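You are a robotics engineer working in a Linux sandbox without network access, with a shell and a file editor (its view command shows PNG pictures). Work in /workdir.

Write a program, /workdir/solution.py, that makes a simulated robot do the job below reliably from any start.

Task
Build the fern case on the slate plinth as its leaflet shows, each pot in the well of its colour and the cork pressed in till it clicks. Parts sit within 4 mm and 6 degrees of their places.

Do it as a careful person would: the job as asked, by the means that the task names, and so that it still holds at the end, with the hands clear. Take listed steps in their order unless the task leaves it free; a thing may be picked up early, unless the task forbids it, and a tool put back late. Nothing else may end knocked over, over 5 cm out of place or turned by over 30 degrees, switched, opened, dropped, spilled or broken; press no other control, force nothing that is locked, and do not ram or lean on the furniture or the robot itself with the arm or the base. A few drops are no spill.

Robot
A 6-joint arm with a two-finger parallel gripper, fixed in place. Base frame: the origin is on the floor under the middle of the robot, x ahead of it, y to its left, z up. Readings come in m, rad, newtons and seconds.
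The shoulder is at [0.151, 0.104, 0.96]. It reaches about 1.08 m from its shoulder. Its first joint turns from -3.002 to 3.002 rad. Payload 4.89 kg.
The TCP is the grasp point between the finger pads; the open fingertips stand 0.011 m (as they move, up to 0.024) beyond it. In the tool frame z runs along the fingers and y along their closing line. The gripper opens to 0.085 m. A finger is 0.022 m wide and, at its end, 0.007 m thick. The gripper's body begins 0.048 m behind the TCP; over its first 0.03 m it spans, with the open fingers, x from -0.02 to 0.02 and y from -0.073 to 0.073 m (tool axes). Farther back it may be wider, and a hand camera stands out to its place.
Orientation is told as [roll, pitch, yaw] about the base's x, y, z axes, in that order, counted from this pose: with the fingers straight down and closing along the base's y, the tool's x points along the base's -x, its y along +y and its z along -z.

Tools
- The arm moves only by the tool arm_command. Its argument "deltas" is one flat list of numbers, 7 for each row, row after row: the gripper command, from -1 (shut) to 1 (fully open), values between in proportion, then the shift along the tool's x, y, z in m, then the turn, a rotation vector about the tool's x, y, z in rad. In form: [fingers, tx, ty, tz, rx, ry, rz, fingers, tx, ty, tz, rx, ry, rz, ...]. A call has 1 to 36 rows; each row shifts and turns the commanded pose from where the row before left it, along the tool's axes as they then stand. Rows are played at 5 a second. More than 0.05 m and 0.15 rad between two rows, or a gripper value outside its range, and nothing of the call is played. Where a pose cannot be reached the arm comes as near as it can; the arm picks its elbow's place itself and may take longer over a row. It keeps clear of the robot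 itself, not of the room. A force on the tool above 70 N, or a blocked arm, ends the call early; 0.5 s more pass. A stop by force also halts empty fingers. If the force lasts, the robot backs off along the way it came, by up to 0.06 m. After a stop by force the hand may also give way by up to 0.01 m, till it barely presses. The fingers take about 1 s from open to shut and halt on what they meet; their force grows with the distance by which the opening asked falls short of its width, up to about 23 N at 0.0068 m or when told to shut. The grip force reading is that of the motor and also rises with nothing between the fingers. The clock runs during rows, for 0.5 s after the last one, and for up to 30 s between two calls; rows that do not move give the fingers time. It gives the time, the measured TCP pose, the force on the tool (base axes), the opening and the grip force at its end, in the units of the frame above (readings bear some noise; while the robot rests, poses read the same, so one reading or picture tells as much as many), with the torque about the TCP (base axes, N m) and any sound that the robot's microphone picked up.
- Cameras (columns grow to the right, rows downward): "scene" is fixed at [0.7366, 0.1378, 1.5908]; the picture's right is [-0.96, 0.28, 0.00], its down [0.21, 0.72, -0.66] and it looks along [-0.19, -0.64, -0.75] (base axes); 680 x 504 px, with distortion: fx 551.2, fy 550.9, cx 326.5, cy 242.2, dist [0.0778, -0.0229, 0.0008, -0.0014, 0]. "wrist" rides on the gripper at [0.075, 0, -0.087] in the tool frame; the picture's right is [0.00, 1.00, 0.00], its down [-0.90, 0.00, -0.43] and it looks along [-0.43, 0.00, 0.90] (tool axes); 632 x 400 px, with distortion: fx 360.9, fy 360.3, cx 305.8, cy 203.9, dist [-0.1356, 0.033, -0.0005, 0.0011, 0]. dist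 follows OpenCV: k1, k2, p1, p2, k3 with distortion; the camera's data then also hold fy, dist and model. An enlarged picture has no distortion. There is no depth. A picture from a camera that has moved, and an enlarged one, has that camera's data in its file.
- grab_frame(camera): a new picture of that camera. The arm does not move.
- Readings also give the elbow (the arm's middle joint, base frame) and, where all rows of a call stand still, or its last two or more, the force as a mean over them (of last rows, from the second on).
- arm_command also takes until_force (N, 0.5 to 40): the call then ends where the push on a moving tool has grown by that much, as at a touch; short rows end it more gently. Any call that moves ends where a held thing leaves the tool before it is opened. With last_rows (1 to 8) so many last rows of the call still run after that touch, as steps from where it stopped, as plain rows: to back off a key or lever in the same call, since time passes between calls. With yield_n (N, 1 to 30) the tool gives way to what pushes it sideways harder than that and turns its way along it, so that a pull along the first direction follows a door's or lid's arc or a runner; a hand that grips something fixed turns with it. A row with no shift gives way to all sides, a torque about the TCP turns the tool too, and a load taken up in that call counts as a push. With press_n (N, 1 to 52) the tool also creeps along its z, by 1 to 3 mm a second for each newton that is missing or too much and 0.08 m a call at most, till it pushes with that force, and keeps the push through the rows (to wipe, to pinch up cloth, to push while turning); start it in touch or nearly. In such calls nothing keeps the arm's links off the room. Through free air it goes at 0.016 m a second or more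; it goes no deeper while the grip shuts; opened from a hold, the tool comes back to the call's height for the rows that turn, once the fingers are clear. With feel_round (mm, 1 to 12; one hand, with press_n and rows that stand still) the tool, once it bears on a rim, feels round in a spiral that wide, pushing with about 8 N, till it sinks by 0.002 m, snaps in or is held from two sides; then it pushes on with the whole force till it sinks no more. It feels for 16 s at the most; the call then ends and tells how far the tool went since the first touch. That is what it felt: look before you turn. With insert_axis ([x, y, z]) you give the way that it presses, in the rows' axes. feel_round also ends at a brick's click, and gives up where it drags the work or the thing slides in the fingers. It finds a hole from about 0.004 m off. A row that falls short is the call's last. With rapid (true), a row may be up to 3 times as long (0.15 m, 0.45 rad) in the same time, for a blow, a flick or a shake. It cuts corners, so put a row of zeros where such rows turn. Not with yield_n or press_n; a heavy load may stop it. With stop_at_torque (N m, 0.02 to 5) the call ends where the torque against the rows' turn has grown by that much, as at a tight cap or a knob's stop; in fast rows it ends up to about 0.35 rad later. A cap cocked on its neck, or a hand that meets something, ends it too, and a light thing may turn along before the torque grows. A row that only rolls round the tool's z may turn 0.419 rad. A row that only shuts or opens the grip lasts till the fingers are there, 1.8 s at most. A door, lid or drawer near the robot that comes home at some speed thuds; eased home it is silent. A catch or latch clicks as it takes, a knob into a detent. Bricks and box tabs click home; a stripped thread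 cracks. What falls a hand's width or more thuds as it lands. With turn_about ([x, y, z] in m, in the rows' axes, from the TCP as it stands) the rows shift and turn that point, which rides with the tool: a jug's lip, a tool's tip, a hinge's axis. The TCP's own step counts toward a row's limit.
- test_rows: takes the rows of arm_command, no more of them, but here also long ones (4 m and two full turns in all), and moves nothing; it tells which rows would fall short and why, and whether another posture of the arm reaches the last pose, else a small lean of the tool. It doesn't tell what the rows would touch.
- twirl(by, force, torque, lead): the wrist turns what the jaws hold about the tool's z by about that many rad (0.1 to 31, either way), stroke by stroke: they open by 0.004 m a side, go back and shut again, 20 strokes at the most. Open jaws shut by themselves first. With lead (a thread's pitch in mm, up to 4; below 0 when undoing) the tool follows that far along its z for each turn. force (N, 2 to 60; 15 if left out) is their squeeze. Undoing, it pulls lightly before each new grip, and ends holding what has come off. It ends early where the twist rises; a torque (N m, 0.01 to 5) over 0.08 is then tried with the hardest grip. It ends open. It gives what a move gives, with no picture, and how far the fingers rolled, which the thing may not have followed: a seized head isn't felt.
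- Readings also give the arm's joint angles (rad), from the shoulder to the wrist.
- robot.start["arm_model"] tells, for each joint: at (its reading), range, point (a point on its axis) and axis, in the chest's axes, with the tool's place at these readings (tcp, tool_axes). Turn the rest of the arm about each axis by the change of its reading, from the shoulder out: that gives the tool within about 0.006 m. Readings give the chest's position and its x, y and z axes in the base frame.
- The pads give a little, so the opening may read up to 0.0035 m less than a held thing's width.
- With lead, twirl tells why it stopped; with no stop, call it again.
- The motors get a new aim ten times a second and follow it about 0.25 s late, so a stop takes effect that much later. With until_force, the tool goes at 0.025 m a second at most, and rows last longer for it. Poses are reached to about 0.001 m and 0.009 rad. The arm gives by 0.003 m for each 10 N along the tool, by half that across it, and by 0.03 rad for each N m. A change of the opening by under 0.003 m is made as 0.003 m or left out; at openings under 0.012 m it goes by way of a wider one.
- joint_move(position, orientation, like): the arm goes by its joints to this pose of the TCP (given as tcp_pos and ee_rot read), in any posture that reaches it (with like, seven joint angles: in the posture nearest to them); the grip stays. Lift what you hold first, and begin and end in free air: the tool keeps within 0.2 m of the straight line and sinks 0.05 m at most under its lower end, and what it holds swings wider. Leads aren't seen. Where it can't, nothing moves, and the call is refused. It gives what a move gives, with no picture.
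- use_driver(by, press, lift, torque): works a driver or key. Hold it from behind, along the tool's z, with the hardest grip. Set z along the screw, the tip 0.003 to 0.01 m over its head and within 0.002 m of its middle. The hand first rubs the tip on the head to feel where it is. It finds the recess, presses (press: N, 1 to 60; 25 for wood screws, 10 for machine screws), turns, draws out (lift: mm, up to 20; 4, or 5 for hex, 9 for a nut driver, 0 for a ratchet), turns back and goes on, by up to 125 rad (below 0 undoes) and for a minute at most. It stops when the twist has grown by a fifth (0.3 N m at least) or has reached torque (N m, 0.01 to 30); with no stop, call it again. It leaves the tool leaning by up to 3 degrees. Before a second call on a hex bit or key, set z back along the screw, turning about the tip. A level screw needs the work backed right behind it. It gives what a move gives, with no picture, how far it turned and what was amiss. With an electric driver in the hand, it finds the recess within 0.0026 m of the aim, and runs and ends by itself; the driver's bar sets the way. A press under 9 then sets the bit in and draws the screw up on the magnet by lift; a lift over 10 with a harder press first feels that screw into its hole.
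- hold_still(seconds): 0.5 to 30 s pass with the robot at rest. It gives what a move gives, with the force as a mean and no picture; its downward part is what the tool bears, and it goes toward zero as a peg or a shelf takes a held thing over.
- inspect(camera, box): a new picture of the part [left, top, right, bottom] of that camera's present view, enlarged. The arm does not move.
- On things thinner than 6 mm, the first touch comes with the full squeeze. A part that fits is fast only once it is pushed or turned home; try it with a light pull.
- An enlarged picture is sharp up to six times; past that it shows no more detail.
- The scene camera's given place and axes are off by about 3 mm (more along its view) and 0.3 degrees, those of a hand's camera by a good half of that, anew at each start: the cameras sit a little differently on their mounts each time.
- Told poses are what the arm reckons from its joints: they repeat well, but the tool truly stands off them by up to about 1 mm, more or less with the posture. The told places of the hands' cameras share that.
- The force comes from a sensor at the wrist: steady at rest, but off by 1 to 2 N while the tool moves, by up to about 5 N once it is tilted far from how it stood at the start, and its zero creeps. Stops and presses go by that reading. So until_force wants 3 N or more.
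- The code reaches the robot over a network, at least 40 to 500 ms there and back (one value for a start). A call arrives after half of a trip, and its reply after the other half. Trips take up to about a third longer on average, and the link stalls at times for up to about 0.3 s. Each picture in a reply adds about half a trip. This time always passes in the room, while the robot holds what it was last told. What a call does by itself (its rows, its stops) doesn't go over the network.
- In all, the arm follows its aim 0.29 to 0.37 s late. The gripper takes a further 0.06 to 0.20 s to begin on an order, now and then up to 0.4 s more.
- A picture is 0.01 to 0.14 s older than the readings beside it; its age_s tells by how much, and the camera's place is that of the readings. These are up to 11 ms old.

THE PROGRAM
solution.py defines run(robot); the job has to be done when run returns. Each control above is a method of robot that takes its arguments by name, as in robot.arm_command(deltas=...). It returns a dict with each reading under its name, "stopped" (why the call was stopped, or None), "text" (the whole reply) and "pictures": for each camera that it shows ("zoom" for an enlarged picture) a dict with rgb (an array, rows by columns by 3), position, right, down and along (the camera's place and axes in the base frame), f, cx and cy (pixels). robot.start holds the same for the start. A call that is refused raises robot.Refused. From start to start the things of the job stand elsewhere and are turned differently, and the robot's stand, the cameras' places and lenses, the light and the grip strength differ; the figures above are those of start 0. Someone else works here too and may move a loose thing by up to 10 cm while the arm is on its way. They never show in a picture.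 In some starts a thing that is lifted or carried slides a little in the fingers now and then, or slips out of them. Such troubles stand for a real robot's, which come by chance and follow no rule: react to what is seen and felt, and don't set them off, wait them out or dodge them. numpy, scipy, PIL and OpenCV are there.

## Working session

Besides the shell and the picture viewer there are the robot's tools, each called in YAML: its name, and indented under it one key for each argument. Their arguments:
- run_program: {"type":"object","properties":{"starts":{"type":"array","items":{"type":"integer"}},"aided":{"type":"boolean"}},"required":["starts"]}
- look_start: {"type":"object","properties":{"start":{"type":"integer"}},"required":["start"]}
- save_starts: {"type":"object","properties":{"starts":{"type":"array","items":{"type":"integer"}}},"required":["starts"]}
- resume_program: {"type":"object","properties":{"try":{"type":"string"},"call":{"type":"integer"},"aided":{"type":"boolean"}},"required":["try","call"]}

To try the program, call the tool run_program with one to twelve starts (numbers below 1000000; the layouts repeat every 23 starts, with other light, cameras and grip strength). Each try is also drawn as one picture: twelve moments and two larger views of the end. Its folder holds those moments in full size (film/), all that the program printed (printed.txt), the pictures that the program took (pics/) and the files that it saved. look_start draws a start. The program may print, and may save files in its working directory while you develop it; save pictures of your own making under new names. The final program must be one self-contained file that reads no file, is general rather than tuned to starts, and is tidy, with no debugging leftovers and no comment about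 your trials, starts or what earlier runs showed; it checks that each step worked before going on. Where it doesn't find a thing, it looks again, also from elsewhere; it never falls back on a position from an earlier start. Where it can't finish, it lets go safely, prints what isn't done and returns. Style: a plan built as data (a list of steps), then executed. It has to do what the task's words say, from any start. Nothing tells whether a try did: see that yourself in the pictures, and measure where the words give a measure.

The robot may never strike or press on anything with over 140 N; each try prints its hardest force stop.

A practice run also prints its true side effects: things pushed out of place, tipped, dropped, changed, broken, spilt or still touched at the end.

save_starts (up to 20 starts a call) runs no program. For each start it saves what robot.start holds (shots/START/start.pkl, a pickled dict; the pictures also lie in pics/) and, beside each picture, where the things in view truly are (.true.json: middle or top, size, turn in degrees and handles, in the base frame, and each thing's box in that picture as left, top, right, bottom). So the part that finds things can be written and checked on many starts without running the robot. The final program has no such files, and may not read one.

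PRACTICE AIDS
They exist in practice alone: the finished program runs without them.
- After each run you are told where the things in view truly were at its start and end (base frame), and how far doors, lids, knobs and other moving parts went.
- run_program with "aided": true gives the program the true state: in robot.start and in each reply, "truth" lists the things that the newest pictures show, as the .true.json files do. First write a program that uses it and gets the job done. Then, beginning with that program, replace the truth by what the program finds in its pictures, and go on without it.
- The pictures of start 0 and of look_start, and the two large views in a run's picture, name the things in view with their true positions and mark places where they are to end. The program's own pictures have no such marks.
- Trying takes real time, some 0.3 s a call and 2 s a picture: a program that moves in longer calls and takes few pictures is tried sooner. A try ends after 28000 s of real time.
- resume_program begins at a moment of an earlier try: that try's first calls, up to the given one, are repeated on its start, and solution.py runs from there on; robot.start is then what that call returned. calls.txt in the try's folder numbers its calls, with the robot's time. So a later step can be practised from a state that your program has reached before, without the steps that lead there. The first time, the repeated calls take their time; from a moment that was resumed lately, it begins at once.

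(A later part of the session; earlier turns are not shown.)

```bash
cd /workdir && cat parts/a_base.py parts/b_shapes.py
```

```text
"""Builds the fern case on its slate plinth, in the order of its leaflet.

The parts are found by colour in a survey of the table and then measured by fitting their
edges in enlarged pictures. Each part is measured again in the fingers, lined up with its
place, lowered under a force guard and looked at once more after it is let go.
Lengths are in metres, angles in radians, and poses are 4 x 4 matrices.
"""
import contextlib
import functools
import itertools
import math
from dataclasses import dataclass, replace

import cv2
import numpy as np
from scipy.optimize import least_squares
from scipy.spatial import ConvexHull
from scipy.spatial.transform import Rotation

MM = 0.001
DEG = math.pi / 180
QUARTER = math.pi / 2
UP = np.array([0.0, 0.0, 1.0])
FINGERS_DOWN = np.diag([-1.0, 1.0, -1.0, 1.0])


class Setback(Exception):
    """An attempt failed in a way that another attempt may mend."""


class Slip(Exception):
    """The held part has left the fingers."""


class Stuck(Exception):
    """The job can't go on."""


# ------------------------------------------------------------------------------- poses

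def unit(vector):
    return np.asarray(vector, float) / np.linalg.norm(vector)


def wrap(angle, period=2 * math.pi):
    return (angle + period / 2) % period - period / 2


def twist(shift=(0, 0, 0), turn=(0, 0, 0)):
    matrix = np.eye(4)
    matrix[:3, :3] = Rotation.from_rotvec(turn).as_matrix()
    matrix[:3, 3] = shift
    return matrix


def pose(x=0.0, y=0.0, z=0.0, yaw=0.0):
    return twist((x, y, z), (0, 0, yaw))


def inverse(matrix):
    return np.linalg.inv(matrix)


def apply(matrix, points):
    return np.asarray(points, float) @ matrix[:3, :3].T + matrix[:3, 3]


def shifted(matrix, shift):
    return twist(shift) @ matrix


def raised(matrix, height):
    return shifted(matrix, height * UP)


def turned(matrix, turn, about):
    """The pose turned by a rotation vector of the base frame about a point."""
    return twist(about, turn) @ shifted(matrix, -np.asarray(about))


def turn_of(matrix):
    return Rotation.from_matrix(matrix[:3, :3]).as_rotvec()


def yaw_of(matrix):
    """The turn about the vertical that is left when the tilt is taken out."""
    return math.atan2(matrix[1, 0] - matrix[0, 1], matrix[0, 0] + matrix[1, 1])


def tilt_of(matrix):
    return math.acos(np.clip(matrix[2, 2], -1, 1))


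def heading_of(matrix):
    """The direction in which a tilted pose's z axis points."""
    return math.atan2(matrix[1, 2], matrix[0, 2])


def is_lying(matrix):
    return tilt_of(matrix) > QUARTER / 2


def gap(a, b):
    """Distance and angle between two poses."""
    return np.linalg.norm(a[:3, 3] - b[:3, 3]), np.linalg.norm(turn_of(inverse(a) @ b))


def between(a, b, share):
    result = a @ twist(turn=share * turn_of(inverse(a) @ b))
    result[:3, 3] = a[:3, 3] + share * (b[:3, 3] - a[:3, 3])
    return result


def frame_of(position, axes):
    """The pose whose x, y and z axes are nearest to the three given directions."""
    matrix = twist(position)
    matrix[:3, :3] = Rotation.from_matrix(np.transpose(axes)).as_matrix()
    return matrix


def pointing(position, direction):
    """A pose whose z axis runs along a direction."""
    z = unit(direction)
    x = unit(np.cross(np.eye(3)[np.argmin(np.abs(z))], z))
    matrix = np.eye(4)
    matrix[:3] = np.transpose([x, np.cross(z, x), z, position])
    return matrix


# ------------------------------------------------- shapes (their measures are millimetres)

class Solid:
    """A convex body, given by its corners."""

    def __init__(self, corners):
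        self.corners = np.array(corners, float) * MM
        self.hull = ConvexHull(self.corners)
        self.planes = np.unique(self.hull.equations.round(7), axis=0)

    def heights(self, points):
        return points @ self.planes[:, :3].T + self.planes[:, 3]

    def distance(self, points):
        return self.heights(points).max(axis=-1)

    def hides(self, points, eye, margin):
        """Whether each line of sight passes through the body, grown by a margin."""
        start = self.heights(points) - margin
        slope = self.heights(eye) - margin - start
        slope[slope == 0] = 1e-12
        crossing = -start / slope
        return np.where(slope < 0, crossing, 0).max(axis=1) < np.where(slope > 0, crossing, 1).min(axis=1)

    def skin(self, spacing):
        """Points all over the surface, about one to each cell of a grid."""
        points = [self.corners]
        for triangle in self.corners[self.hull.simplices]:
            count = math.ceil(np.ptp(triangle, axis=0).max() / spacing * 2)
            a, b = np.triu_indices(count + 1)
            points.append(np.c_[a, b - a, count - b] @ triangle / count)
        points = np.vstack(points)
        return points[np.unique(np.round(points / spacing), axis=0, return_index=True)[1]]


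def block(x, y, z):
    """A box; a single number stands for the range from minus to plus that number."""
    return Solid(list(itertools.product(*[(-side, side) if np.isscalar(side) else side for side in (x, y, z)])))


def circle(radius, z, centre=(0, 0), count=24):
    angles = np.arange(count) * 2 * math.pi / count
    return np.c_[centre[0] + radius * np.cos(angles), centre[1] + radius * np.sin(angles), np.full(count, z)]


def lattice(x, y, z):
    return np.array(list(itertools.product(x, y, z)), float)


def band(half, z):
    """Points along the sides of a square."""
    along = np.linspace(-0.7, 0.7, 5) * half
    return np.vstack([lattice(along, (-half, half), [z]), lattice((-half, half), along, [z])])


def square(half, z, centre=(0, 0)):
    return np.array([(centre[0] + half * x, centre[1] + half * y, z) for x, y in CORNERS])


def drum(low_radius, low, high_radius, high):
    return Solid(np.vstack([circle(low_radius, low, count=12), circle(high_radius, high, count=12)]))


def bars(outer, inner, z):
    """The four sides of a square ring."""
    return [solid for side in ((inner, outer), (-outer, -inner))
            for solid in (block(side, outer, z), block(outer, side, z))]


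def line(a, b):
    """Samples of an edge, each a point and its direction."""
    a, b = np.array(a, float), np.array(b, float)
    count = max(2, round(math.sqrt(np.linalg.norm(b - a)) * 1.5))
    shares = (np.arange(count)[:, None] + 1) / (count + 1)
    return np.c_[(a + shares * (b - a)) * MM, np.tile(unit(b - a), (count, 1))]


def loop(corners):
    return np.vstack([line(a, b) for a, b in zip(corners, np.roll(corners, -1, axis=0))])


def ring(radius, z, centre=(0, 0)):
    count = round(9 * math.sqrt(radius))
    return np.c_[circle(radius, z, centre, count) * MM, circle(1, 0, count=count) @ pose(yaw=QUARTER)[:3, :3].T]


def uprights(corners, low, high):
    return np.vstack([line((x, y, low), (x, y, high)) for x, y, *_ in corners])


def prism(half, low, high):
    return np.vstack([loop(square(half, low)), loop(square(half, high)), uprights(square(half, 0), low, high)])


class Shape:
    """A thing as the cameras see it and as the hand has to avoid it; z is 0 at its foot.

    Solids hide what lies behind them and glass doesn't. Drums are round bodies, whose
    outline depends on the point of view. A turn by the period leaves the shape the same.
    A blank is the shape without the details that tell its four sides apart.
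    """

    def __init__(self, solids=(), edges=(), drums=(), glass=(), period=0.0, blank=None, spacing=6 * MM):
        self.solids = [*solids, *(drum(*measures) for measures in drums)]
        self.fixed_edges, self.drums, self.period, self.blank = list(edges), drums, period, blank
        self.cloud = np.vstack([solid.skin(spacing) for solid in (*self.solids, *glass)])
        self.low, self.high = self.cloud.min(axis=0), self.cloud.max(axis=0)
        self.middle = (self.low + self.high) / 2
        shares = np.array([share for share in itertools.product((-1, -0.5, 0, 0.5, 1), repeat=3)
                           if np.count_nonzero(np.abs(share) == 1) == 2])
        self.halo = self.middle + shares * (self.high - self.middle + 8 * MM)

    def edges(self, eye):
        """The samples of the edges that the shape itself doesn't hide from an eye."""
        edges = list(self.fixed_edges)
        for low_radius, low, high_radius, high in self.drums:
            radius = low_radius + (high_radius - low_radius) * (eye[2] / MM - low) / (high - low)
            cosine = radius * MM / max(math.hypot(*eye[:2]), MM)
            if abs(cosine) < 0.9:
                for angle in math.atan2(eye[1], eye[0]) + np.array([-1, 1]) * math.acos(cosine):
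                    way = np.array([math.cos(angle), math.sin(angle)])
                    edges.append(line((*low_radius * way, low), (*high_radius * way, high)))
        edges = np.vstack(edges)
        for solid in self.solids:
            edges = edges[~solid.hides(edges[:, :3], eye, -0.15 * MM)]
        return edges


CORNERS = ((-1, -1), (1, -1), (1, 1), (-1, 1))
SOCKETS = [(60 * x, 60 * y) for x, y in CORNERS]
WELLS = [(0, -25), (-25, 21), (25, 21)]
PLINTH_TOP, WELL_DEPTH, TENON, POST_BODY, PIN = 30.5, 10, 17, 111.6, 12
POST_TOP = TENON + POST_BODY
FRAME_THICKNESS, SPIGOT, ROOF_TOP, SHANK, CORK_TOP, POT_TOP, PANE_TOP = 16, 8, 80, 10, 25.7, 42.1, 110
STAND_TOP, STAND_FLOOR = 26, 8

PLINTH = Shape(
    [block(80, 80, (0, PLINTH_TOP - 1))],
    [loop(square(80, PLINTH_TOP)), *(loop(square(6.75, PLINTH_TOP - 0.9, socket)) for socket in SOCKETS)],
    period=2 * math.pi)


def post(section, **traits):
    return Shape(
        [block(9, 9, (TENON, POST_TOP)), block(6.5, 6.5, (0, TENON))],
        [loop([(x, y, POST_TOP) for x, y in section]), uprights(section, TENON, POST_TOP),
         loop(square(9, TENON)), loop(square(6.5, 0)), uprights(square(6.5, 0), 0, TENON),
         ring(1.5, POST_TOP + PIN)],
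        drums=[(3.5, POST_TOP, 1.5, POST_TOP + PIN)], **traits)


POST = post([(-9, -9), (9, -9), (9, -2.15), (4.2, -2.15), (4.2, 2.15), (9, 2.15),
             (9, 9), (2.15, 9), (2.15, 4.2), (-2.15, 4.2), (-2.15, 9), (-9, 9)],
            period=2 * math.pi, blank=post(9 * np.array(CORNERS)))

PANE_OUTLINE = [(-52, 0), (52, 0), (55, 3), (55, 107), (52, 110), (-52, 110), (-55, 107), (-55, 3)]
PANE = Shape(
    [block((48, 55), 1.5, (3, 107)), block((-55, -48), 1.5, (3, 107)),
     block(52, 1.5, (0, 7)), block(52, 1.5, (103, 110))],
    [*(loop([(x, y, z) for x, z in outline]) for y in (-1.5, 1.5)
       for outline in (PANE_OUTLINE, [(-48, 7), (48, 7), (48, 103), (-48, 103)])),
     *(line((x, -1.5, z), (x, 1.5, z)) for x, z in PANE_OUTLINE)],
    glass=[block(48, 1.5, (7, 103))], period=math.pi)

FRAME = Shape(
    bars(71, 47.8, (1.2, FRAME_THICKNESS - 1.2)),
    [prism(71, 0, FRAME_THICKNESS), loop(square(47.8, FRAME_THICKNESS - 1.2)), loop(square(47.8, 1.2)),
     *(ring(4.05, FRAME_THICKNESS - 1.2, socket) for socket in SOCKETS)],
    period=QUARTER)

ROOF = Shape(
    bars(71.9, 43.2, (SPIGOT, SPIGOT + 2.6)),
    [loop(square(71.9, SPIGOT)), loop(square(71.9, SPIGOT + 2.6)), loop(square(43.2, SPIGOT + 2.6)),
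     ring(15, ROOF_TOP), ring(9.2, ROOF_TOP)],
    drums=[(15, ROOF_TOP - 11, 15, ROOF_TOP), (17.3, ROOF_TOP - 19, 15.3, ROOF_TOP - 11)],
    glass=[Solid([*square(72, SPIGOT + 2.6), *square(11, ROOF_TOP - 22)]), block(47, 47, (0, SPIGOT))],
    period=QUARTER)

CORK = Shape(
    edges=[ring(12, CORK_TOP), ring(13, CORK_TOP - 1.2), ring(12.6, SHANK), ring(6.8, 0)],
    drums=[(12.7, SHANK, 13, CORK_TOP - 1.2), (7.6, 1, 7.8, SHANK)], spacing=4 * MM)

TALL_POT, LOW_POT = (Shape(
    [drum(8, POT_TOP, 17, POT_TOP + 10), drum(17, POT_TOP + 10, 14, plant_top)],
    [ring(18.5, POT_TOP), ring(16.2, POT_TOP + 0.3), ring(18.5, POT_TOP - 11), ring(13.9, 1.2)],
    drums=[(18.5, POT_TOP - 11, 18.5, POT_TOP), (13.9, 1.2, 16.9, POT_TOP - 11)], spacing=5 * MM)
    for plant_top in (76, 58))

POST_STAND = Shape([block(28, 28, (0, STAND_TOP))])
PANE_STAND = Shape([block(68, 22, (0, STAND_TOP))])
LEAFLET = Shape([block(210, 2, (0, 300))], [loop([(-210, -2, 0), (210, -2, 0), (210, -2, 300), (-210, -2, 300)])],
                period=2 * math.pi, spacing=12 * MM)
```

```bash
cd /workdir && cat parts/e_detect.py parts/g_find.py
```

```text
# ------------------------------------------------------------- finding things by colour

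class Colour:
    """Log brightness, redness and blueness as against the pine table top, and their scatter."""

    def __init__(self, mean, scatter):
        self.mean, self.scatter = np.float32(mean), np.float32(scatter)

    def likeness(self, tints):
        return np.exp(-0.5 * (((tints - self.mean) / self.scatter) ** 2).sum(axis=-1))

    def chance(self, tints):
        own = self.likeness(tints)
        return own / (own + 0.03 + (0 if self is PINE else PINE.likeness(tints)))


PINE = Colour((-0.05, 0, -0.01), (0.22, 0.035, 0.045))
SLATE = Colour((-0.1, -0.19, 0.3), (0.2, 0.03, 0.04))
OAK = Colour((-0.85, 0.11, -0.02), (0.35, 0.05, 0.08))
COPPER = Colour((-0.55, 0.3, -0.1), (0.35, 0.09, 0.15))
CORK_FACE = Colour((-0.25, 0, 0.12), (0.25, 0.04, 0.035))
CORK_FLANK = Colour((-0.85, 0.07, 0.05), (0.3, 0.04, 0.045))
GREEN = Colour((-0.85, -0.4, -0.3), (0.45, 0.12, 0.3))
PINK = Colour((-0.55, 0.15, 0.28), (0.3, 0.09, 0.06))
TERRACOTTA = Colour((-0.65, 0.34, -0.05), (0.3, 0.06, 0.08))
WHITE = Colour((0.05, -0.14, 0.22), (0.22, 0.05, 0.06))
SHADED_WHITE = Colour((-0.1, -0.1, 0.17), (0.25, 0.05, 0.065))
BLUE = Colour((-0.65, -0.38, 0.62), (0.3, 0.13, 0.13))

POT_WALL = np.vstack([circle(15, 12, count=8), circle(16, 24, count=8), circle(18, 36, count=8)])
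LOW_LEAVES = np.vstack([circle(8, 48, count=5), circle(10, 54, count=5)])
HIGH_LEAVES = np.vstack([circle(7, 54, count=4), circle(13, 60, count=8), circle(7, 66, count=4)])
FERN_MARKS = [(TERRACOTTA, POT_WALL), (GREEN, LOW_LEAVES)]
NERVE_PLANT_MARKS = [(SHADED_WHITE, POT_WALL), (GREEN, HIGH_LEAVES), (PINK, HIGH_LEAVES)]
MOSS_MARKS = [(BLUE, POT_WALL), (GREEN, LOW_LEAVES)]
PLINTH_MARKS = [(SLATE, np.vstack([band(73, PLINTH_TOP), band(50, PLINTH_TOP)]))]
LEAFLET_MARKS = [(WHITE, lattice(np.linspace(-195, 195, 9), [-2], np.linspace(15, 285, 6)))]
POST_MARKS = [(OAK, lattice((-4, 4), (-4, 4), range(28, 125, 12)))]
PANE_MARKS = [(COPPER, np.vstack([lattice(np.linspace(-50, 50, 9), [0], [106]),
                                  lattice((-52, 52), [0], range(28, 100, 12))]))]
FRAME_MARKS = [(OAK, np.vstack([band(54, FRAME_THICKNESS), band(65, FRAME_THICKNESS)]))]
ROOF_MARKS = [(COPPER, np.vstack([band(52, 10), band(66, 10), circle(12, 80, count=6), circle(12, 68, count=6)]))]
CORK_MARKS = [(CORK_FACE, np.vstack([circle(9, 24, count=8), circle(3, 24, count=2)]))]
FALLEN_CORK_MARKS = [(CORK_FLANK, np.vstack([circle(4, 5, count=3), circle(8, 16, count=8)]))]


def tints_of(view):
    red, green, blue = np.moveaxis(np.log(cv2.GaussianBlur(view.image, (0, 0), 0.7) + 8), 2, 0)
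    tints = np.dstack([green, red - green, blue - green])
    wood = np.all((tints > (4.4, 0.05, -0.65)) & (tints < (6, 0.35, -0.2)), axis=2)
    return tints - np.median(tints[wood] if wood.any() else tints.reshape(-1, 3), axis=0)


def open_sight(view):
    """A mask of the picture, 0 where the robot is in the way."""
    mask = np.ones(view.size[::-1], np.float32)
    for solid, place in view.hiders:
        cv2.fillConvexPoly(mask, cv2.convexHull(view.project(apply(place, solid.corners)).astype(np.int32)), 0)
    return cv2.erode(mask, np.ones((7, 7)))


class Chart:
    """A square grid over the table, on which the colours of several views are laid at any height."""

    LEVEL = 6 * MM

    def __init__(self, views, centre, reach, cell=3 * MM):
        self.views, self.cell, self.count = views, cell, round(2 * reach / cell / 8) * 8
        self.corner = np.asarray(centre[:2]) - cell * (self.count - 1) / 2
        self.tints, self.masks = [tints_of(view) for view in views], [open_sight(view) for view in views]
        self.chances, self.layers = {}, {}

    def pixels(self, z):
        """For each view, where the cells at a height fall in its picture."""
        x, y = np.meshgrid(*(self.corner[:, None] + self.cell * np.arange(1.5, self.count, 4)))
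        points = np.c_[x.ravel(), y.ravel(), np.full(x.size, z)]
        return [cv2.resize(view.project(points).reshape(*x.shape, 2).astype(np.float32), None, fx=4, fy=4)
                for view in self.views]

    def lay(self, images, z):
        """The images laid on the grid at a height, and how well each of them sees each cell."""
        pixels = self.pixels(z)
        return (np.array([sample(image, where) for image, where in zip(stack, pixels)])
                for stack in (images, self.masks))

    def layer(self, colour, z):
        """For each cell, the chance that it has a colour at about some height."""
        level = round(z / self.LEVEL)
        if colour not in self.chances:
            self.chances = {colour: [colour.chance(tints) for tints in self.tints]}
        if (colour, level) not in self.layers:
            chances, seen = self.lay(self.chances[colour], level * self.LEVEL)
            self.layers[colour, level] = ((chances * seen).sum(axis=0) + 0.04) / (seen.sum(axis=0) + 0.3)
        return self.layers[colour, level]

    def table_height(self, low, high):
        """The height at which the wood's grain lines up in all views."""
        grain = [(tints[..., 0] - cv2.GaussianBlur(tints[..., 0], (0, 0), 10)).clip(-0.1, 0.1) * PINE.chance(tints)
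                 for tints in self.tints]
        grain = [cv2.GaussianBlur(image, (0, 0), 1.5) for image in grain]

        def agreement(z):
            values = np.multiply(*self.lay(grain, z))
            return (values.sum(axis=0) ** 2).sum() / (values ** 2).sum()

        return max(np.arange(low, high, 3 * MM), key=agreement)

    def table_top(self, z):
        """The corners of the table top, and for each edge that faces away a wall's normal and offset."""
        pine, seen = self.layer(PINE, z) > 0.5, sum(self.lay(self.masks, z)).max(axis=0) > 1
        mask = cv2.morphologyEx(pine.astype(np.uint8), cv2.MORPH_OPEN, np.ones((3, 3)))
        patches = cv2.findContours(mask, cv2.RETR_EXTERNAL, cv2.CHAIN_APPROX_SIMPLE)[0]
        wood = np.vstack([patch for patch in patches if cv2.contourArea(patch) > (0.06 / self.cell) ** 2])
        outline = cv2.approxPolyDP(cv2.convexHull(wood), 8 * MM / self.cell, True)[:, 0].astype(float)
        walls = []
        for a, b in zip(outline, np.roll(outline, -1, axis=0)):
            normal = unit((b - a)[::-1] * [1, -1])
            inside, outside = (np.linspace(a, b, 40)[None] + normal * side / self.cell for side in (-0.02, 0.03))
            offset = normal @ (self.corner + self.cell * (a + b) / 2)
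            if (offset > 0.2 and np.linalg.norm(b - a) * self.cell > 0.15
                    and min(sample(pine * 1.0, inside).mean(), sample(seen * 1.0, outside).mean()) > 0.5):
                walls.append((np.r_[normal, 0], offset + 15 * MM))
        return self.corner + self.cell * outline, walls

    def share(self, colour, points):
        """For each cell, how well some points, shifted to that cell, bear a colour."""
        total = np.zeros((self.count, self.count), np.float32)
        for (x, y), z in zip(np.round(points[:, :2] / self.cell).astype(int), points[:, 2]):
            source, target = zip(*[(slice(max(n, 0), self.count + min(n, 0)), slice(max(-n, 0), self.count - max(n, 0)))
                                   for n in (y, x)])
            total[target] += self.layer(colour, z)[source]
        return total / len(points)

    def bears(self, colour, points):
        """How well some points bear a colour."""
        cells = (points[:, None, None, :2] - self.corner) / self.cell
        return np.mean([sample(self.layer(colour, z), cell) for cell, z in zip(cells, points[:, 2])])

    def candidates(self, shape, marks, rest, period):
        """The likeliest poses of a thing that lies in a rest at any spot and yaw, with their scores."""
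        halo = apply(rest, shape.halo)
        radius = np.linalg.norm(halo[:, :2], axis=1).max()
        best, best_yaw = np.zeros((2, self.count, self.count), np.float32)
        for yaw in np.linspace(0, period, max(1, round(period * radius / (2.5 * self.cell))), endpoint=False):
            shares = [self.share(colour, apply(pose(yaw=yaw) @ rest, points * MM)) for colour, points in marks]
            around = self.share(marks[0][0], apply(pose(yaw=yaw), halo))
            scores = (shares[0] - around) * np.prod(np.sqrt(shares[1:]), axis=0)
            best_yaw[scores > best] = yaw
            np.maximum(best, scores, out=best)
        rows, columns = np.nonzero((best >= cv2.dilate(best, np.ones((9, 9)))) & (best > 0.03))
        for score, x, y in sorted(zip(best[rows, columns], columns, rows), reverse=True):
            yield score, pose(*(self.corner + self.cell * np.array([x, y])), 0, best_yaw[y, x]) @ rest


# ------------------------------------------------------------------------ taking stock

class Finder:
    """Finds things in the views of a chart, first by their colours and then by their edges."""

    def __init__(self, room, chart):
        self.room, self.chart = room, chart

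    def find(self, shape, rests, count=1):
        """Yields up to count things of a shape that stand on free spots, the surest first."""
        found = [entry for rest in rests if count for entry in self.sightings(shape, rest, 2 * count + 6)]
        things = (thing for _, thing in sorted(found, key=lambda entry: -entry[0]))
        return itertools.islice((thing for thing in things if self.room.is_free(shape, thing.place)), count)

    def sightings(self, shape, rest, count):
        """Tries the edges at the spots with the best colours; yields how sure each find is, and the thing.

        A lying thing is tried end for end too, and the details of its sides aren't made out.
        """
        room, turns = self.room, [0]
        if is_lying(rest.place):
            shape, turns = shape.blank or shape, [0, math.pi]
        candidates = self.chart.candidates(shape, rest.marks, raised(rest.place, room.table), rest.period)
        free = ((score, place) for score, place in candidates if room.is_free(shape, place))
        spread = np.array(rest.spread) * max(1, np.ptp(shape.halo) / 0.2)
        for (score, place), turn in itertools.product(itertools.islice(free, count), turns):
            place = place @ inverse(rest.place) @ pose(yaw=turn) @ rest.place
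            edges = measure(shape, place, self.chart.views, spread, room.hiders())
            if edges.count >= 150 and (edges.support >= TRUSTED or score * edges.support >= 0.22):
                place = edges.motion @ place
                doubts = sum(np.all(np.less(gap(place, other), (15 * MM, 0.5))) for other in room.misread)
                yield score * edges.support ** 2 / 2 ** doubts, Thing(shape, place, rest=rest)

    def plinth(self):
        rest = Rest(pose(), PLINTH_MARKS, QUARTER, (4 * MM, 4 * MM, 5 * MM, 0, 0, 0.05))
        for thing in self.find(PLINTH, [rest]):
            return thing
        raise Setback("the plinth isn't found")

    def leaflet(self):
        rest = Rest(twist(turn=(-30 * DEG, 0, 0)), LEAFLET_MARKS, 2 * math.pi, (4 * MM, 4 * MM, 0, 0, 0, 0.05))
        self.room.things += self.find(LEAFLET, [rest])

    def wells(self):
        """Turns the plinth's frame to face its front, and tells which well has which pot's colour."""
        plinth = self.room.plinth

        def likeness(place, wells):
            floors = (apply(place, circle(6, PLINTH_TOP - WELL_DEPTH, well, 8) * MM) for well in wells)
            return sum(self.chart.bears(colour, floor) for colour, floor in zip(POTS.values(), floors))

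        readings = [(plinth.place @ pose(yaw=quarters * QUARTER), wells)
                    for quarters in range(4) for wells in itertools.permutations(WELLS)]
        readings.sort(key=lambda reading: -likeness(*reading))
        if likeness(*readings[0]) < likeness(*readings[1]) + 0.2:
            raise Setback("the wells' colours can't be told")
        plinth.place = readings[0][0]
        return dict(zip(POTS, readings[0][1]))

    def still_there(self, things):
        """Whether the views show a group of things about where it is thought to be."""
        return fit([(thing.shape, thing.place) for thing in things], self.chart.views, (MM, MM, 0, 0, 0, 0.01),
                   pose(*things[0].middle), self.room.hiders(*things)).support >= TRUSTED

    def case(self):
        """Follows the plinth and all that is built on it, should it have been moved."""
        room, case = self.room, self.room.case()
        if self.still_there([room.plinth]) or self.still_there(case):
            return
        room.things = room.others(*case)
        try:
            place = self.plinth().place
        finally:
            room.things += case
        was = room.plinth.place
        motion = pose(*place[:2, 3], was[2, 3], yaw_of(was) + wrap(yaw_of(place) - yaw_of(was), QUARTER)) @ inverse(was)
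        for member in case:
            member.place = motion @ member.place

    def parts(self):
        """Keeps the parts that still stand where they were, and looks for the rest, which may have fallen since."""
        room = self.room
        first_look = not any(thing.kind for thing in room.things)
        for thing in [thing for thing in room.waiting() if not self.still_there([thing])]:
            room.things.remove(thing)
        for kind, number in PARTS_LIST.items():
            missing = number - sum(thing.kind is kind for thing in room.things)
            for thing in self.find(kind.shape, kind.rests[:1] if first_look else kind.rests, missing):
                room.note_stand(room.add(replace(thing, kind=kind)))
```

```bash
cd /workdir && cat parts/h_job.py
```

```text
# ------------------------------------------------------------------------------ the job

ATTEMPTS = 6
HEADROOM = 20 * MM
LOOK_HEIGHT = 70 * MM
HOVER = 3.5 * MM
TOUCH = 6.0
CLEARLY_BETTER = 0.06            # the gain in support that it takes to prefer a less likely fit
SNUG = np.array([0.5 * MM, 0.4 * MM, 0.5 * MM, 0.006, 0.008, 0.006])
LOOSE = np.array([2 * MM, 0.4 * MM, 2 * MM, 0.008, 0.04, 0.008])
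SLID = np.array([6 * MM, 0.4 * MM, 7 * MM, 0.016, 0.12, 0.016])
SURVEYS = [                      # places of the tool about the shoulder: radius, azimuth and height
    [(radius, azimuth + turn, height)
     for radius, sweep in ((near, 1), (far, -1)) for azimuth in (0.45, 0.15, -0.15)[::sweep]]
    for near, far, turn, height in ((0.5, 0.7, 0, 0.2), (0.55, 0.74, 0.04, 0.17), (0.45, 0.64, 0.1, 0.2))]
CALIBRATION = [                  # stances of the wrist camera over the plinth: turn, pitch and distance
    (1.9, 0, 0.3), (0, 0.4, 0.3), (0, -0.35, 0.34), (0, 0, 0.3), (-1.9, 0, 0.3)]


class Builder:
    def __init__(self, robot):
        self.arm = Arm(robot)
        self.linkage = self.arm.linkage
        self.cameras = Cameras(self.arm)
        self.room = Room(self.linkage.base[2] - 0.2)
        eye, along = self.cameras.scene[:3, 3], self.cameras.scene[:3, 2]
        self.focus = eye + along * (self.room.table - eye[2]) / along[2]
        self.surveys = itertools.cycle(SURVEYS)
        self.stale = True      # whether the table has to be surveyed before the next step
        self.move = None       # the move whose part is in the fingers
        self.held = None       # that part's pose in the tool's frame
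        self.middles = []      # where along the closing line the cameras have seen the pads meet
        self.tried = []        # the tool's poses at both ends of the moves tried for the present step

    # --- getting about

    def carried(self):
        """An upright frame at the lowest end of the hand or of what it holds, in the tool's frame."""
        if self.move is None:
            return pose(z=24 * MM) @ FINGERS_DOWN
        return self.held

    def reachable(self, tool):
        return self.linkage.within_reach(tool, (tool @ self.carried())[:3, 3])

    def off_walls(self, tool):
        """The pose shifted so far that the arm keeps clear of the walls."""
        for normal, offset in self.room.walls:
            corners = np.vstack([apply(place, solid.corners) for solid, place in self.linkage.bodies(tool)])
            tool = shifted(tool, normal * min(0.0, offset - AMPLE_CLEARANCE - (corners @ normal).max()))
        return tool

    def upright_path(self, tool, start, end, spacing=30 * MM):
        heights = np.linspace(start, end, math.ceil(abs(end - start) / spacing) + 1)[1:]
        return [self.reachable(raised(tool, height)) for height in heights]

    def follow(self, poses, **options):
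        """Moves, and keeps track of what the fingers hold; tells why it was stopped, if it was."""
        stopped = self.arm.follow(poses, **options)
        self.track()
        return stopped

    def go(self, poses, **options):
        """Moves through free air."""
        stopped = self.follow(poses, **options)
        if stopped:
            raise Setback(f"the arm was {stopped}")

    def track(self):
        """Moves the held part along with the tool. One that has slipped out over the case is sought in its seat."""
        if self.move is None:
            return
        room, thing = self.room, self.move.thing
        thing.place = self.arm.tool @ self.held
        if self.arm.opening < 0.4 * thing.kind.width * MM:
            self.move = None
            if room.at_case(thing):
                thing.place = room.plinth.place @ thing.seat
            else:
                room.things.remove(thing)
            raise Slip("it slipped out of the fingers")

    def rise(self, height):
        self.go(self.upright_path(self.arm.aim, 0, height, 18 * MM))

    def travel(self, target):
        """Rises above the things on the way, crosses over and comes down to the target."""
        carried, start = self.carried(), self.arm.aim
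        level = self.room.highest(start[:3, 3], target[:3, 3], self.move and self.move.thing)
        level += HEADROOM + (self.move.grip.depth if self.move else 10 * MM)
        if np.linalg.norm((start - target)[:2, 3]) < 5 * MM and gap(start, target)[1] < 0.05:
            level = max((tool @ carried)[2, 3] for tool in (start, target))
        rise, fall = (max(0.0, level - (tool @ carried)[2, 3]) for tool in (start, target))
        ends = raised(start, rise), raised(target, fall)
        distance, angle = gap(*ends)
        turn = abs(self.linkage.roll(start) - self.linkage.roll(target))
        shares = np.linspace(0, 1, math.ceil(max(distance / 0.035, max(angle, turn) / 0.12)) + 1)[1:]
        crossing = [self.reachable(tool) for tool in self.linkage.swing(*ends, carried, shares)]
        self.go([*self.upright_path(start, 0, rise), *map(self.off_walls, crossing[:-1]), *crossing[-1:]])
        if fall > 0:
            self.go(self.upright_path(target, fall, 0), until_force=TOUCH)

    def lower(self, target, force=TOUCH, spacing=4 * MM):
        """Goes straight down to the target or till it touches; tells how far above it ended."""
        height = self.arm.aim[2, 3] - self.reachable(target)[2, 3]
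        self.follow(self.upright_path(target, height, 0, spacing), pause=0, until_force=force)
        return self.arm.tool[2, 3] - self.reachable(target)[2, 3]

    def face(self, point, turn, pitch, distance):
        """Takes the wrist camera to where it faces a point."""
        tool = pose(yaw=self.linkage.bearing(point) + turn) @ twist(turn=(0, pitch, 0)) @ FINGERS_DOWN
        tool = shifted(tool, point - apply(tool @ self.cameras.mount, (0, 0, distance)))
        self.travel(self.off_walls(self.linkage.within_reach(tool, point)))

    # --- looking about

    def survey(self):
        """Views of the whole table from well above it, from other places than the last time."""
        base, views = self.linkage.base, []
        heading = math.atan2(*(self.focus - base)[1::-1])
        places = next(self.surveys)
        self.rise(max(0.0, base[2] + 0.14 - self.arm.aim[2, 3]))
        self.arm.fingers(FULL_OPENING)
        for index, (radius, azimuth, height) in enumerate(places):
            tool = shifted(pose(yaw=heading + azimuth) @ pose(radius, 0, height) @ FINGERS_DOWN, base)
            self.travel(self.off_walls(tool))
            views.append(self.cameras.look("wrist"))
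            if index in (0, 3):
                views.append(self.cameras.look("scene"))
        return views

    def get_bearings(self):
        """Finds the table, the plinth and the leaflet; tells which well takes which pot."""
        views, shoulder = self.survey(), self.linkage.base[2]
        table = Chart(views, self.focus, 0.45, 6 * MM).table_height(shoulder - 0.4, shoulder)
        chart = Chart(views, self.focus, 0.75)
        room = self.room = Room(table, *chart.table_top(table))
        finder = Finder(room, chart)
        room.plinth = room.add(finder.plinth())
        room.table = room.plinth.place[2, 3]
        wells = finder.wells()
        Finder(room, Chart(views, self.focus, 0.9, 8 * MM)).leaflet()
        self.calibrate()
        return wells

    def calibrate(self):
        """Measures the plinth from five sides, which also shows how both cameras truly sit."""
        room, cameras, plinth, views = self.room, self.cameras, self.room.plinth, []
        for stance in CALIBRATION:
            self.face(apply(plinth.place, (0, 0, PLINTH_TOP * MM)), *stance)
            views.append(cameras.look("wrist", plinth.cloud))
        plinth.place = cameras.calibrate_wrist(views, plinth.place)
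        room.table = plinth.place[2, 3]
        cameras.calibrate_scene(cameras.look("scene", plinth.cloud), plinth.place)

    def take_stock(self):
        finder = Finder(self.room, Chart(self.survey(), self.focus, 0.75))
        finder.case()
        finder.parts()
        self.stale = False

    # --- measuring

    def measure_waiting(self, thing):
        """Measures a part where it waits; tells whether that is about where it was thought to be."""
        view = self.cameras.look("wrist", apply(thing.place, thing.shape.halo))
        found = measure(thing.shape, thing.place, [view], thing.rest.spread, self.room.hiders(thing))
        if found.support < TRUSTED:
            self.room.things.remove(thing)
            self.room.misread.append(thing.place)
            raise Setback("it isn't where it was")
        distance, angle = gap(thing.place, found.motion @ thing.place)
        thing.place = found.motion @ thing.place
        self.room.note_stand(thing)
        return distance < 4 * MM and angle < 0.1

    def look_at(self, thing):
        """Both cameras' views of a part; if it is at the case, the case is measured anew in each."""
        room = self.room
        case = [member for member in room.case() if member is not thing]
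        points = np.vstack([thing.cloud, *(member.cloud for member in case)])
        points = points[np.linalg.norm(points - thing.place[:3, 3], axis=1) < 0.11]
        wrist, scene = (self.cameras.look(camera, points) for camera in ("wrist", "scene"))
        self.track()
        if not room.at_case(thing):
            return [wrist, scene]
        by_wrist, by_scene = (fit([(member.shape, member.place) for member in case], [view], (MM, MM, 0, 0, 0, 0.004),
                                  room.plinth.place, room.hiders(*case)) for view in (wrist, scene))
        if max(by_wrist.support, by_scene.support) < TRUSTED:
            raise Setback("the plinth isn't where it was")
        motion = by_wrist.motion if by_wrist.support >= TRUSTED else np.eye(4)
        for member in case:
            member.place = motion @ member.place
        if by_scene.support >= TRUSTED:
            scene.place = motion @ inverse(by_scene.motion) @ scene.place
        return [wrist, scene]

    def measure_held(self, guides, spread):
        """Measures how the part sits in the fingers, and how its guides stand."""
        thing, grip = self.move.thing, self.move.grip
        views = self.look_at(thing)
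        for guide in guides:
            found = fit([(guide.shape, guide.place)], views, guide.kind.play, guide.place, self.room.hiders(guide))
            if found.support >= TRUSTED:
                guide.place = found.motion @ guide.place
        place = self.arm.tool @ grip.squared(self.held, np.median(self.middles or [0]))
        freedom = [1, 1 if self.middles else 3, 1, 1, 1, 4 if grip.kind.is_round and thing.shape.period else 1]
        slides = np.arange(0, grip.depth if spread is LOOSE else MM, 10 * MM)
        guesses = [(place, spread, CLEARLY_BETTER), *((raised(place, -slide), SLID, 0) for slide in slides)]
        fits = [(fit([(thing.shape, guess)], views, doubt * freedom, guess @ grip.hold, self.room.hiders(thing)),
                 guess, favour) for guess, doubt, favour in guesses]
        found, place, _ = max(fits, key=lambda entry: entry[0].support + entry[2])
        if found.support < TRUSTED:
            raise Setback("it can't be made out in the fingers")
        self.held = inverse(self.arm.tool) @ found.motion @ place
        self.middles.append((self.held @ grip.hold)[1, 3])
        self.track()

    def check_seated(self, thing):
        """Makes sure that a part sits in its seat, from other sides too if the first look leaves doubt."""
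        middle, fault = twist(thing.shape.middle), "it isn't seen in its seat"
        for turn in (None, 0.9, -0.9):
            if turn:
                self.face(thing.middle, turn, 0, 0.28)
            views = self.look_at(thing)
            ideal = self.room.plinth.place @ thing.seat
            seated, other = (fit([(thing.shape, ideal)], views, spread, ideal @ middle, self.room.hiders(thing))
                             for spread in ((0.7 * MM, 0.7 * MM, 0.2 * MM, 0.006, 0.006, 0.01),
                                            (2 * MM, 2 * MM, 5 * MM, 0.04, 0.04, 0.03)))
            found = other if other.support > seated.support + CLEARLY_BETTER else seated
            if found.support >= TRUSTED:
                thing.place = found.motion @ ideal
                distance, angle = gap(thing.place @ middle, ideal @ middle)
                if distance < 3 * MM and angle < 4 * DEG:
                    return
                fault = f"it sits {distance / MM:.1f} mm and {angle / DEG:.1f} degrees off"
        raise Setback(fault)

    # --- handling a part

    def choose(self, step):
        """The best move for a step; a detour if there is no direct one for a part whose sides have been made out."""
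        parts = self.room.waiting(step.kind)
        parts = [thing for thing in parts if self.room.at_case(thing)] or parts
        if not parts:
            raise Setback("it isn't found")
        planner, goal = Planner(self.room, self.linkage, self.tried), self.room.plinth.place @ step.seat
        known = [thing for thing in parts if thing.shape is step.kind.shape]
        moves = [move for thing in known if (move := planner.move(thing, thing.place, goal))]
        moves = moves or [move for thing in parts if (move := planner.detour(thing, goal))]
        if not moves:
            self.room.things = self.room.others(*parts)
            raise Setback("no grip is free and within reach")
        return min(moves, key=lambda move: move.cost)

    def approach(self, step):
        """Comes down over a part for the step; chooses anew where a close look shows it to stand otherwise."""
        for _ in range(8):
            move = self.choose(step)
            thing, grip = move.thing, move.grip
            self.travel(raised(thing.place @ grip.tool, LOOK_HEIGHT))
            self.arm.fingers(grip.opening)
            if self.measure_waiting(thing):
                tool = thing.place @ grip.tool
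                tips = apply(tool, finger_solids(round(grip.opening / MM))[0].corners)[:, 2].min()
                above = thing.cloud[:, 2].max() + 8 * MM - tips
                self.go(self.upright_path(tool, LOOK_HEIGHT + 10 * MM, above, 15 * MM), until_force=TOUCH)
                if self.measure_waiting(thing):
                    return move
        raise Setback("it can't be measured")

    def pick(self, move):
        arm, thing, grip = self.arm, move.thing, move.grip
        if self.lower(thing.place @ grip.tool, spacing=5 * MM) > 2 * MM:
            raise Setback("the fingers met something on their way down")
        arm.fingers(0)
        width = arm.opening
        if not 0.8 < width / (thing.kind.width * MM) < 1.25:
            arm.fingers(max(grip.opening, width + 2 * FINGER_GAP))
            self.room.things.remove(thing)
            raise Setback(f"the fingers closed to {width / MM:.1f} mm")
        self.move, self.held = move, inverse(arm.tool) @ thing.place
        if move.is_detour:
            thing.home = move.goal
        elif not self.room.at_case(thing):
            thing.home = thing.place
        self.go(self.upright_path(arm.aim, 0, 30 * MM, 10 * MM), pause=0)

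    def aim(self, goal, height=0.0):
        """The pose of the tool that holds the part at a height over a goal."""
        return raised(goal, height) @ inverse(self.held)

    def line_up(self, goal, depth, guides):
        """Brings the part just over its seat, till the pictures show it there; gives the tool's pose."""
        thing, kind = self.move.thing, self.move.thing.kind
        foot = thing.shape.cloud[thing.shape.cloud[:, 2] < 2 * MM]
        for attempt in range(8):
            over = raised(goal(), depth + HOVER)
            upright = self.aim(over)
            target = self.reachable(upright)
            path = self.arm.run_up(target, over[:3, 3]) if attempt and kind.stand else [target]
            touched = self.follow(path, until_force=TOUCH)
            if touched:
                self.rise(15 * MM)
            self.measure_held(guides, LOOSE if touched else SNUG)
            off = apply(inverse(raised(goal(), depth + HOVER)) @ thing.place, foot) - foot
            if not touched and np.all(np.abs(off[:, :2]) < np.array(kind.tolerance) * MM * (1 + 0.1 * attempt)):
                self.arm.aim = target
                return upright
        raise Setback("it can't be lined up with its seat")

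    def present(self, place, guides):
        """Measures the part at a pose; a thin one is turned so far that the scene camera sees its face."""
        ray = unit(place[:3, 3] - self.cameras.scene[:3, 3])

        def shows(turn):
            tool = self.aim(place @ pose(yaw=turn))
            return abs(tool[:3, 1] @ ray) > 0.3 and abs(self.linkage.roll(tool)) < ROLL_LIMIT

        turn = next(filter(shows, (0, 0.5, -0.5, 1, -1)), 0) if self.move.thing.kind.is_thin else 0
        self.travel(self.aim(place @ pose(yaw=turn)))
        self.measure_held(guides, LOOSE)
        if turn:
            self.travel(self.aim(place))

    def set_down(self, goal, depth, guides=()):
        """Lowers the held part into a seat of some depth; goal() gives the seat's pose as last measured."""
        thing = self.move.thing
        for _ in range(4):
            self.present(raised(goal(), depth + max(25 * MM, self.move.grip.depth)), guides)
            upright = self.line_up(goal, depth, guides)
            self.lower(raised(upright, goal()[2, 3] - thing.place[2, 3] - 6 * MM))
            above = thing.middle[2] - apply(goal(), thing.shape.middle)[2]
            if above < np.clip(0.45 * depth, 3 * MM, 7 * MM):
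                return
            self.go(self.upright_path(upright, above - depth - HOVER, 8 * MM, 10 * MM))
        raise Setback("it doesn't go into its seat")

    def release(self):
        self.arm.fingers(self.move.grip.opening)
        self.move = None
        self.rise(LOOK_HEIGHT)

    def put_back(self):
        """Sets the held part down at its home, or at least lowers it till it rests; it has to be found anew."""
        thing = self.move.thing
        try:
            self.set_down(lambda: thing.home, (STAND_TOP - STAND_FLOOR) * MM if thing.kind.stand else 0.0)
        except Setback:
            with contextlib.suppress(Setback):
                self.travel(self.aim(thing.home, 50 * MM))
            self.lower(raised(self.arm.aim, self.room.table - thing.cloud[:, 2].min() - 5 * MM))
        self.room.things.remove(thing)
        self.release()

    def press_home(self, thing):
        """Presses the held part till it clicks, harder if it doesn't, and at last with shut fingertips."""
        for force in (30, 40):
            if not self.arm.clicked:
                self.lower(raised(self.arm.aim, -12 * MM), force, 2 * MM)
        self.release()
        if not self.arm.clicked:
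            self.arm.fingers(0)
            tool = pose(*thing.place[:3, 3], yaw_of(self.arm.aim @ FINGERS_DOWN)) @ FINGERS_DOWN
            tool = raised(tool, thing.shape.high[2] + fingertip(0))
            self.travel(raised(tool, 10 * MM))
            self.lower(raised(tool, -15 * MM), 35, 2 * MM)
            self.rise(LOOK_HEIGHT)

    # --- one step, and what follows a setback

    def carry_out(self, step):
        room = self.room
        if self.stale:
            self.take_stock()
        move = self.approach(step)
        thing, guides = move.thing, room.guides(step)
        thing.seat = step.seat if move.is_detour else inverse(room.plinth.place) @ move.goal
        self.tried += [place @ move.grip.tool for place in (thing.place, move.goal)]
        self.pick(move)
        if move.is_detour:
            raise Setback("it has to be set down and taken anew")
        self.arm.clicked = False
        self.set_down(lambda: room.mouth(guides) @ thing.seat, step.kind.entry * MM, guides)
        if step.clicks:
            self.press_home(thing)
            if not self.arm.clicked:
                raise Stuck("no click was heard")
        else:
            self.release()
            self.check_seated(thing)
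        thing.step, self.tried = step, []

    def recover(self):
        """Empties the hand and lifts it clear."""
        self.stale = True
        with contextlib.suppress(Setback, Slip):
            if self.move:
                self.put_back()
            else:
                self.rise(LOOK_HEIGHT)

    def persist(self, label, action, *arguments):
        """Tries an action till it works, recovering from each setback."""
        for _ in range(ATTEMPTS):
            try:
                return action(*arguments)
            except (Setback, Slip) as trouble:
                reason = str(trouble)
                print(f"{label}: {reason}")
                self.recover()
        raise Stuck(reason)


def run(robot):
    builder, left = Builder(robot), ["the whole case"]
    try:
        plan = make_plan(builder.persist("survey", builder.get_bearings))
        left = [step.label for step in plan]
        for step in plan:
            builder.persist(step.label, builder.carry_out, step)
            left.remove(step.label)
        print("The fern case is built.")
    except (Stuck, robot.Refused) as reason:
        print(f"Stopped, for {reason}. Not done: {', '.join(left)}.")
    with contextlib.suppress(robot.Refused):
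        builder.recover()
```

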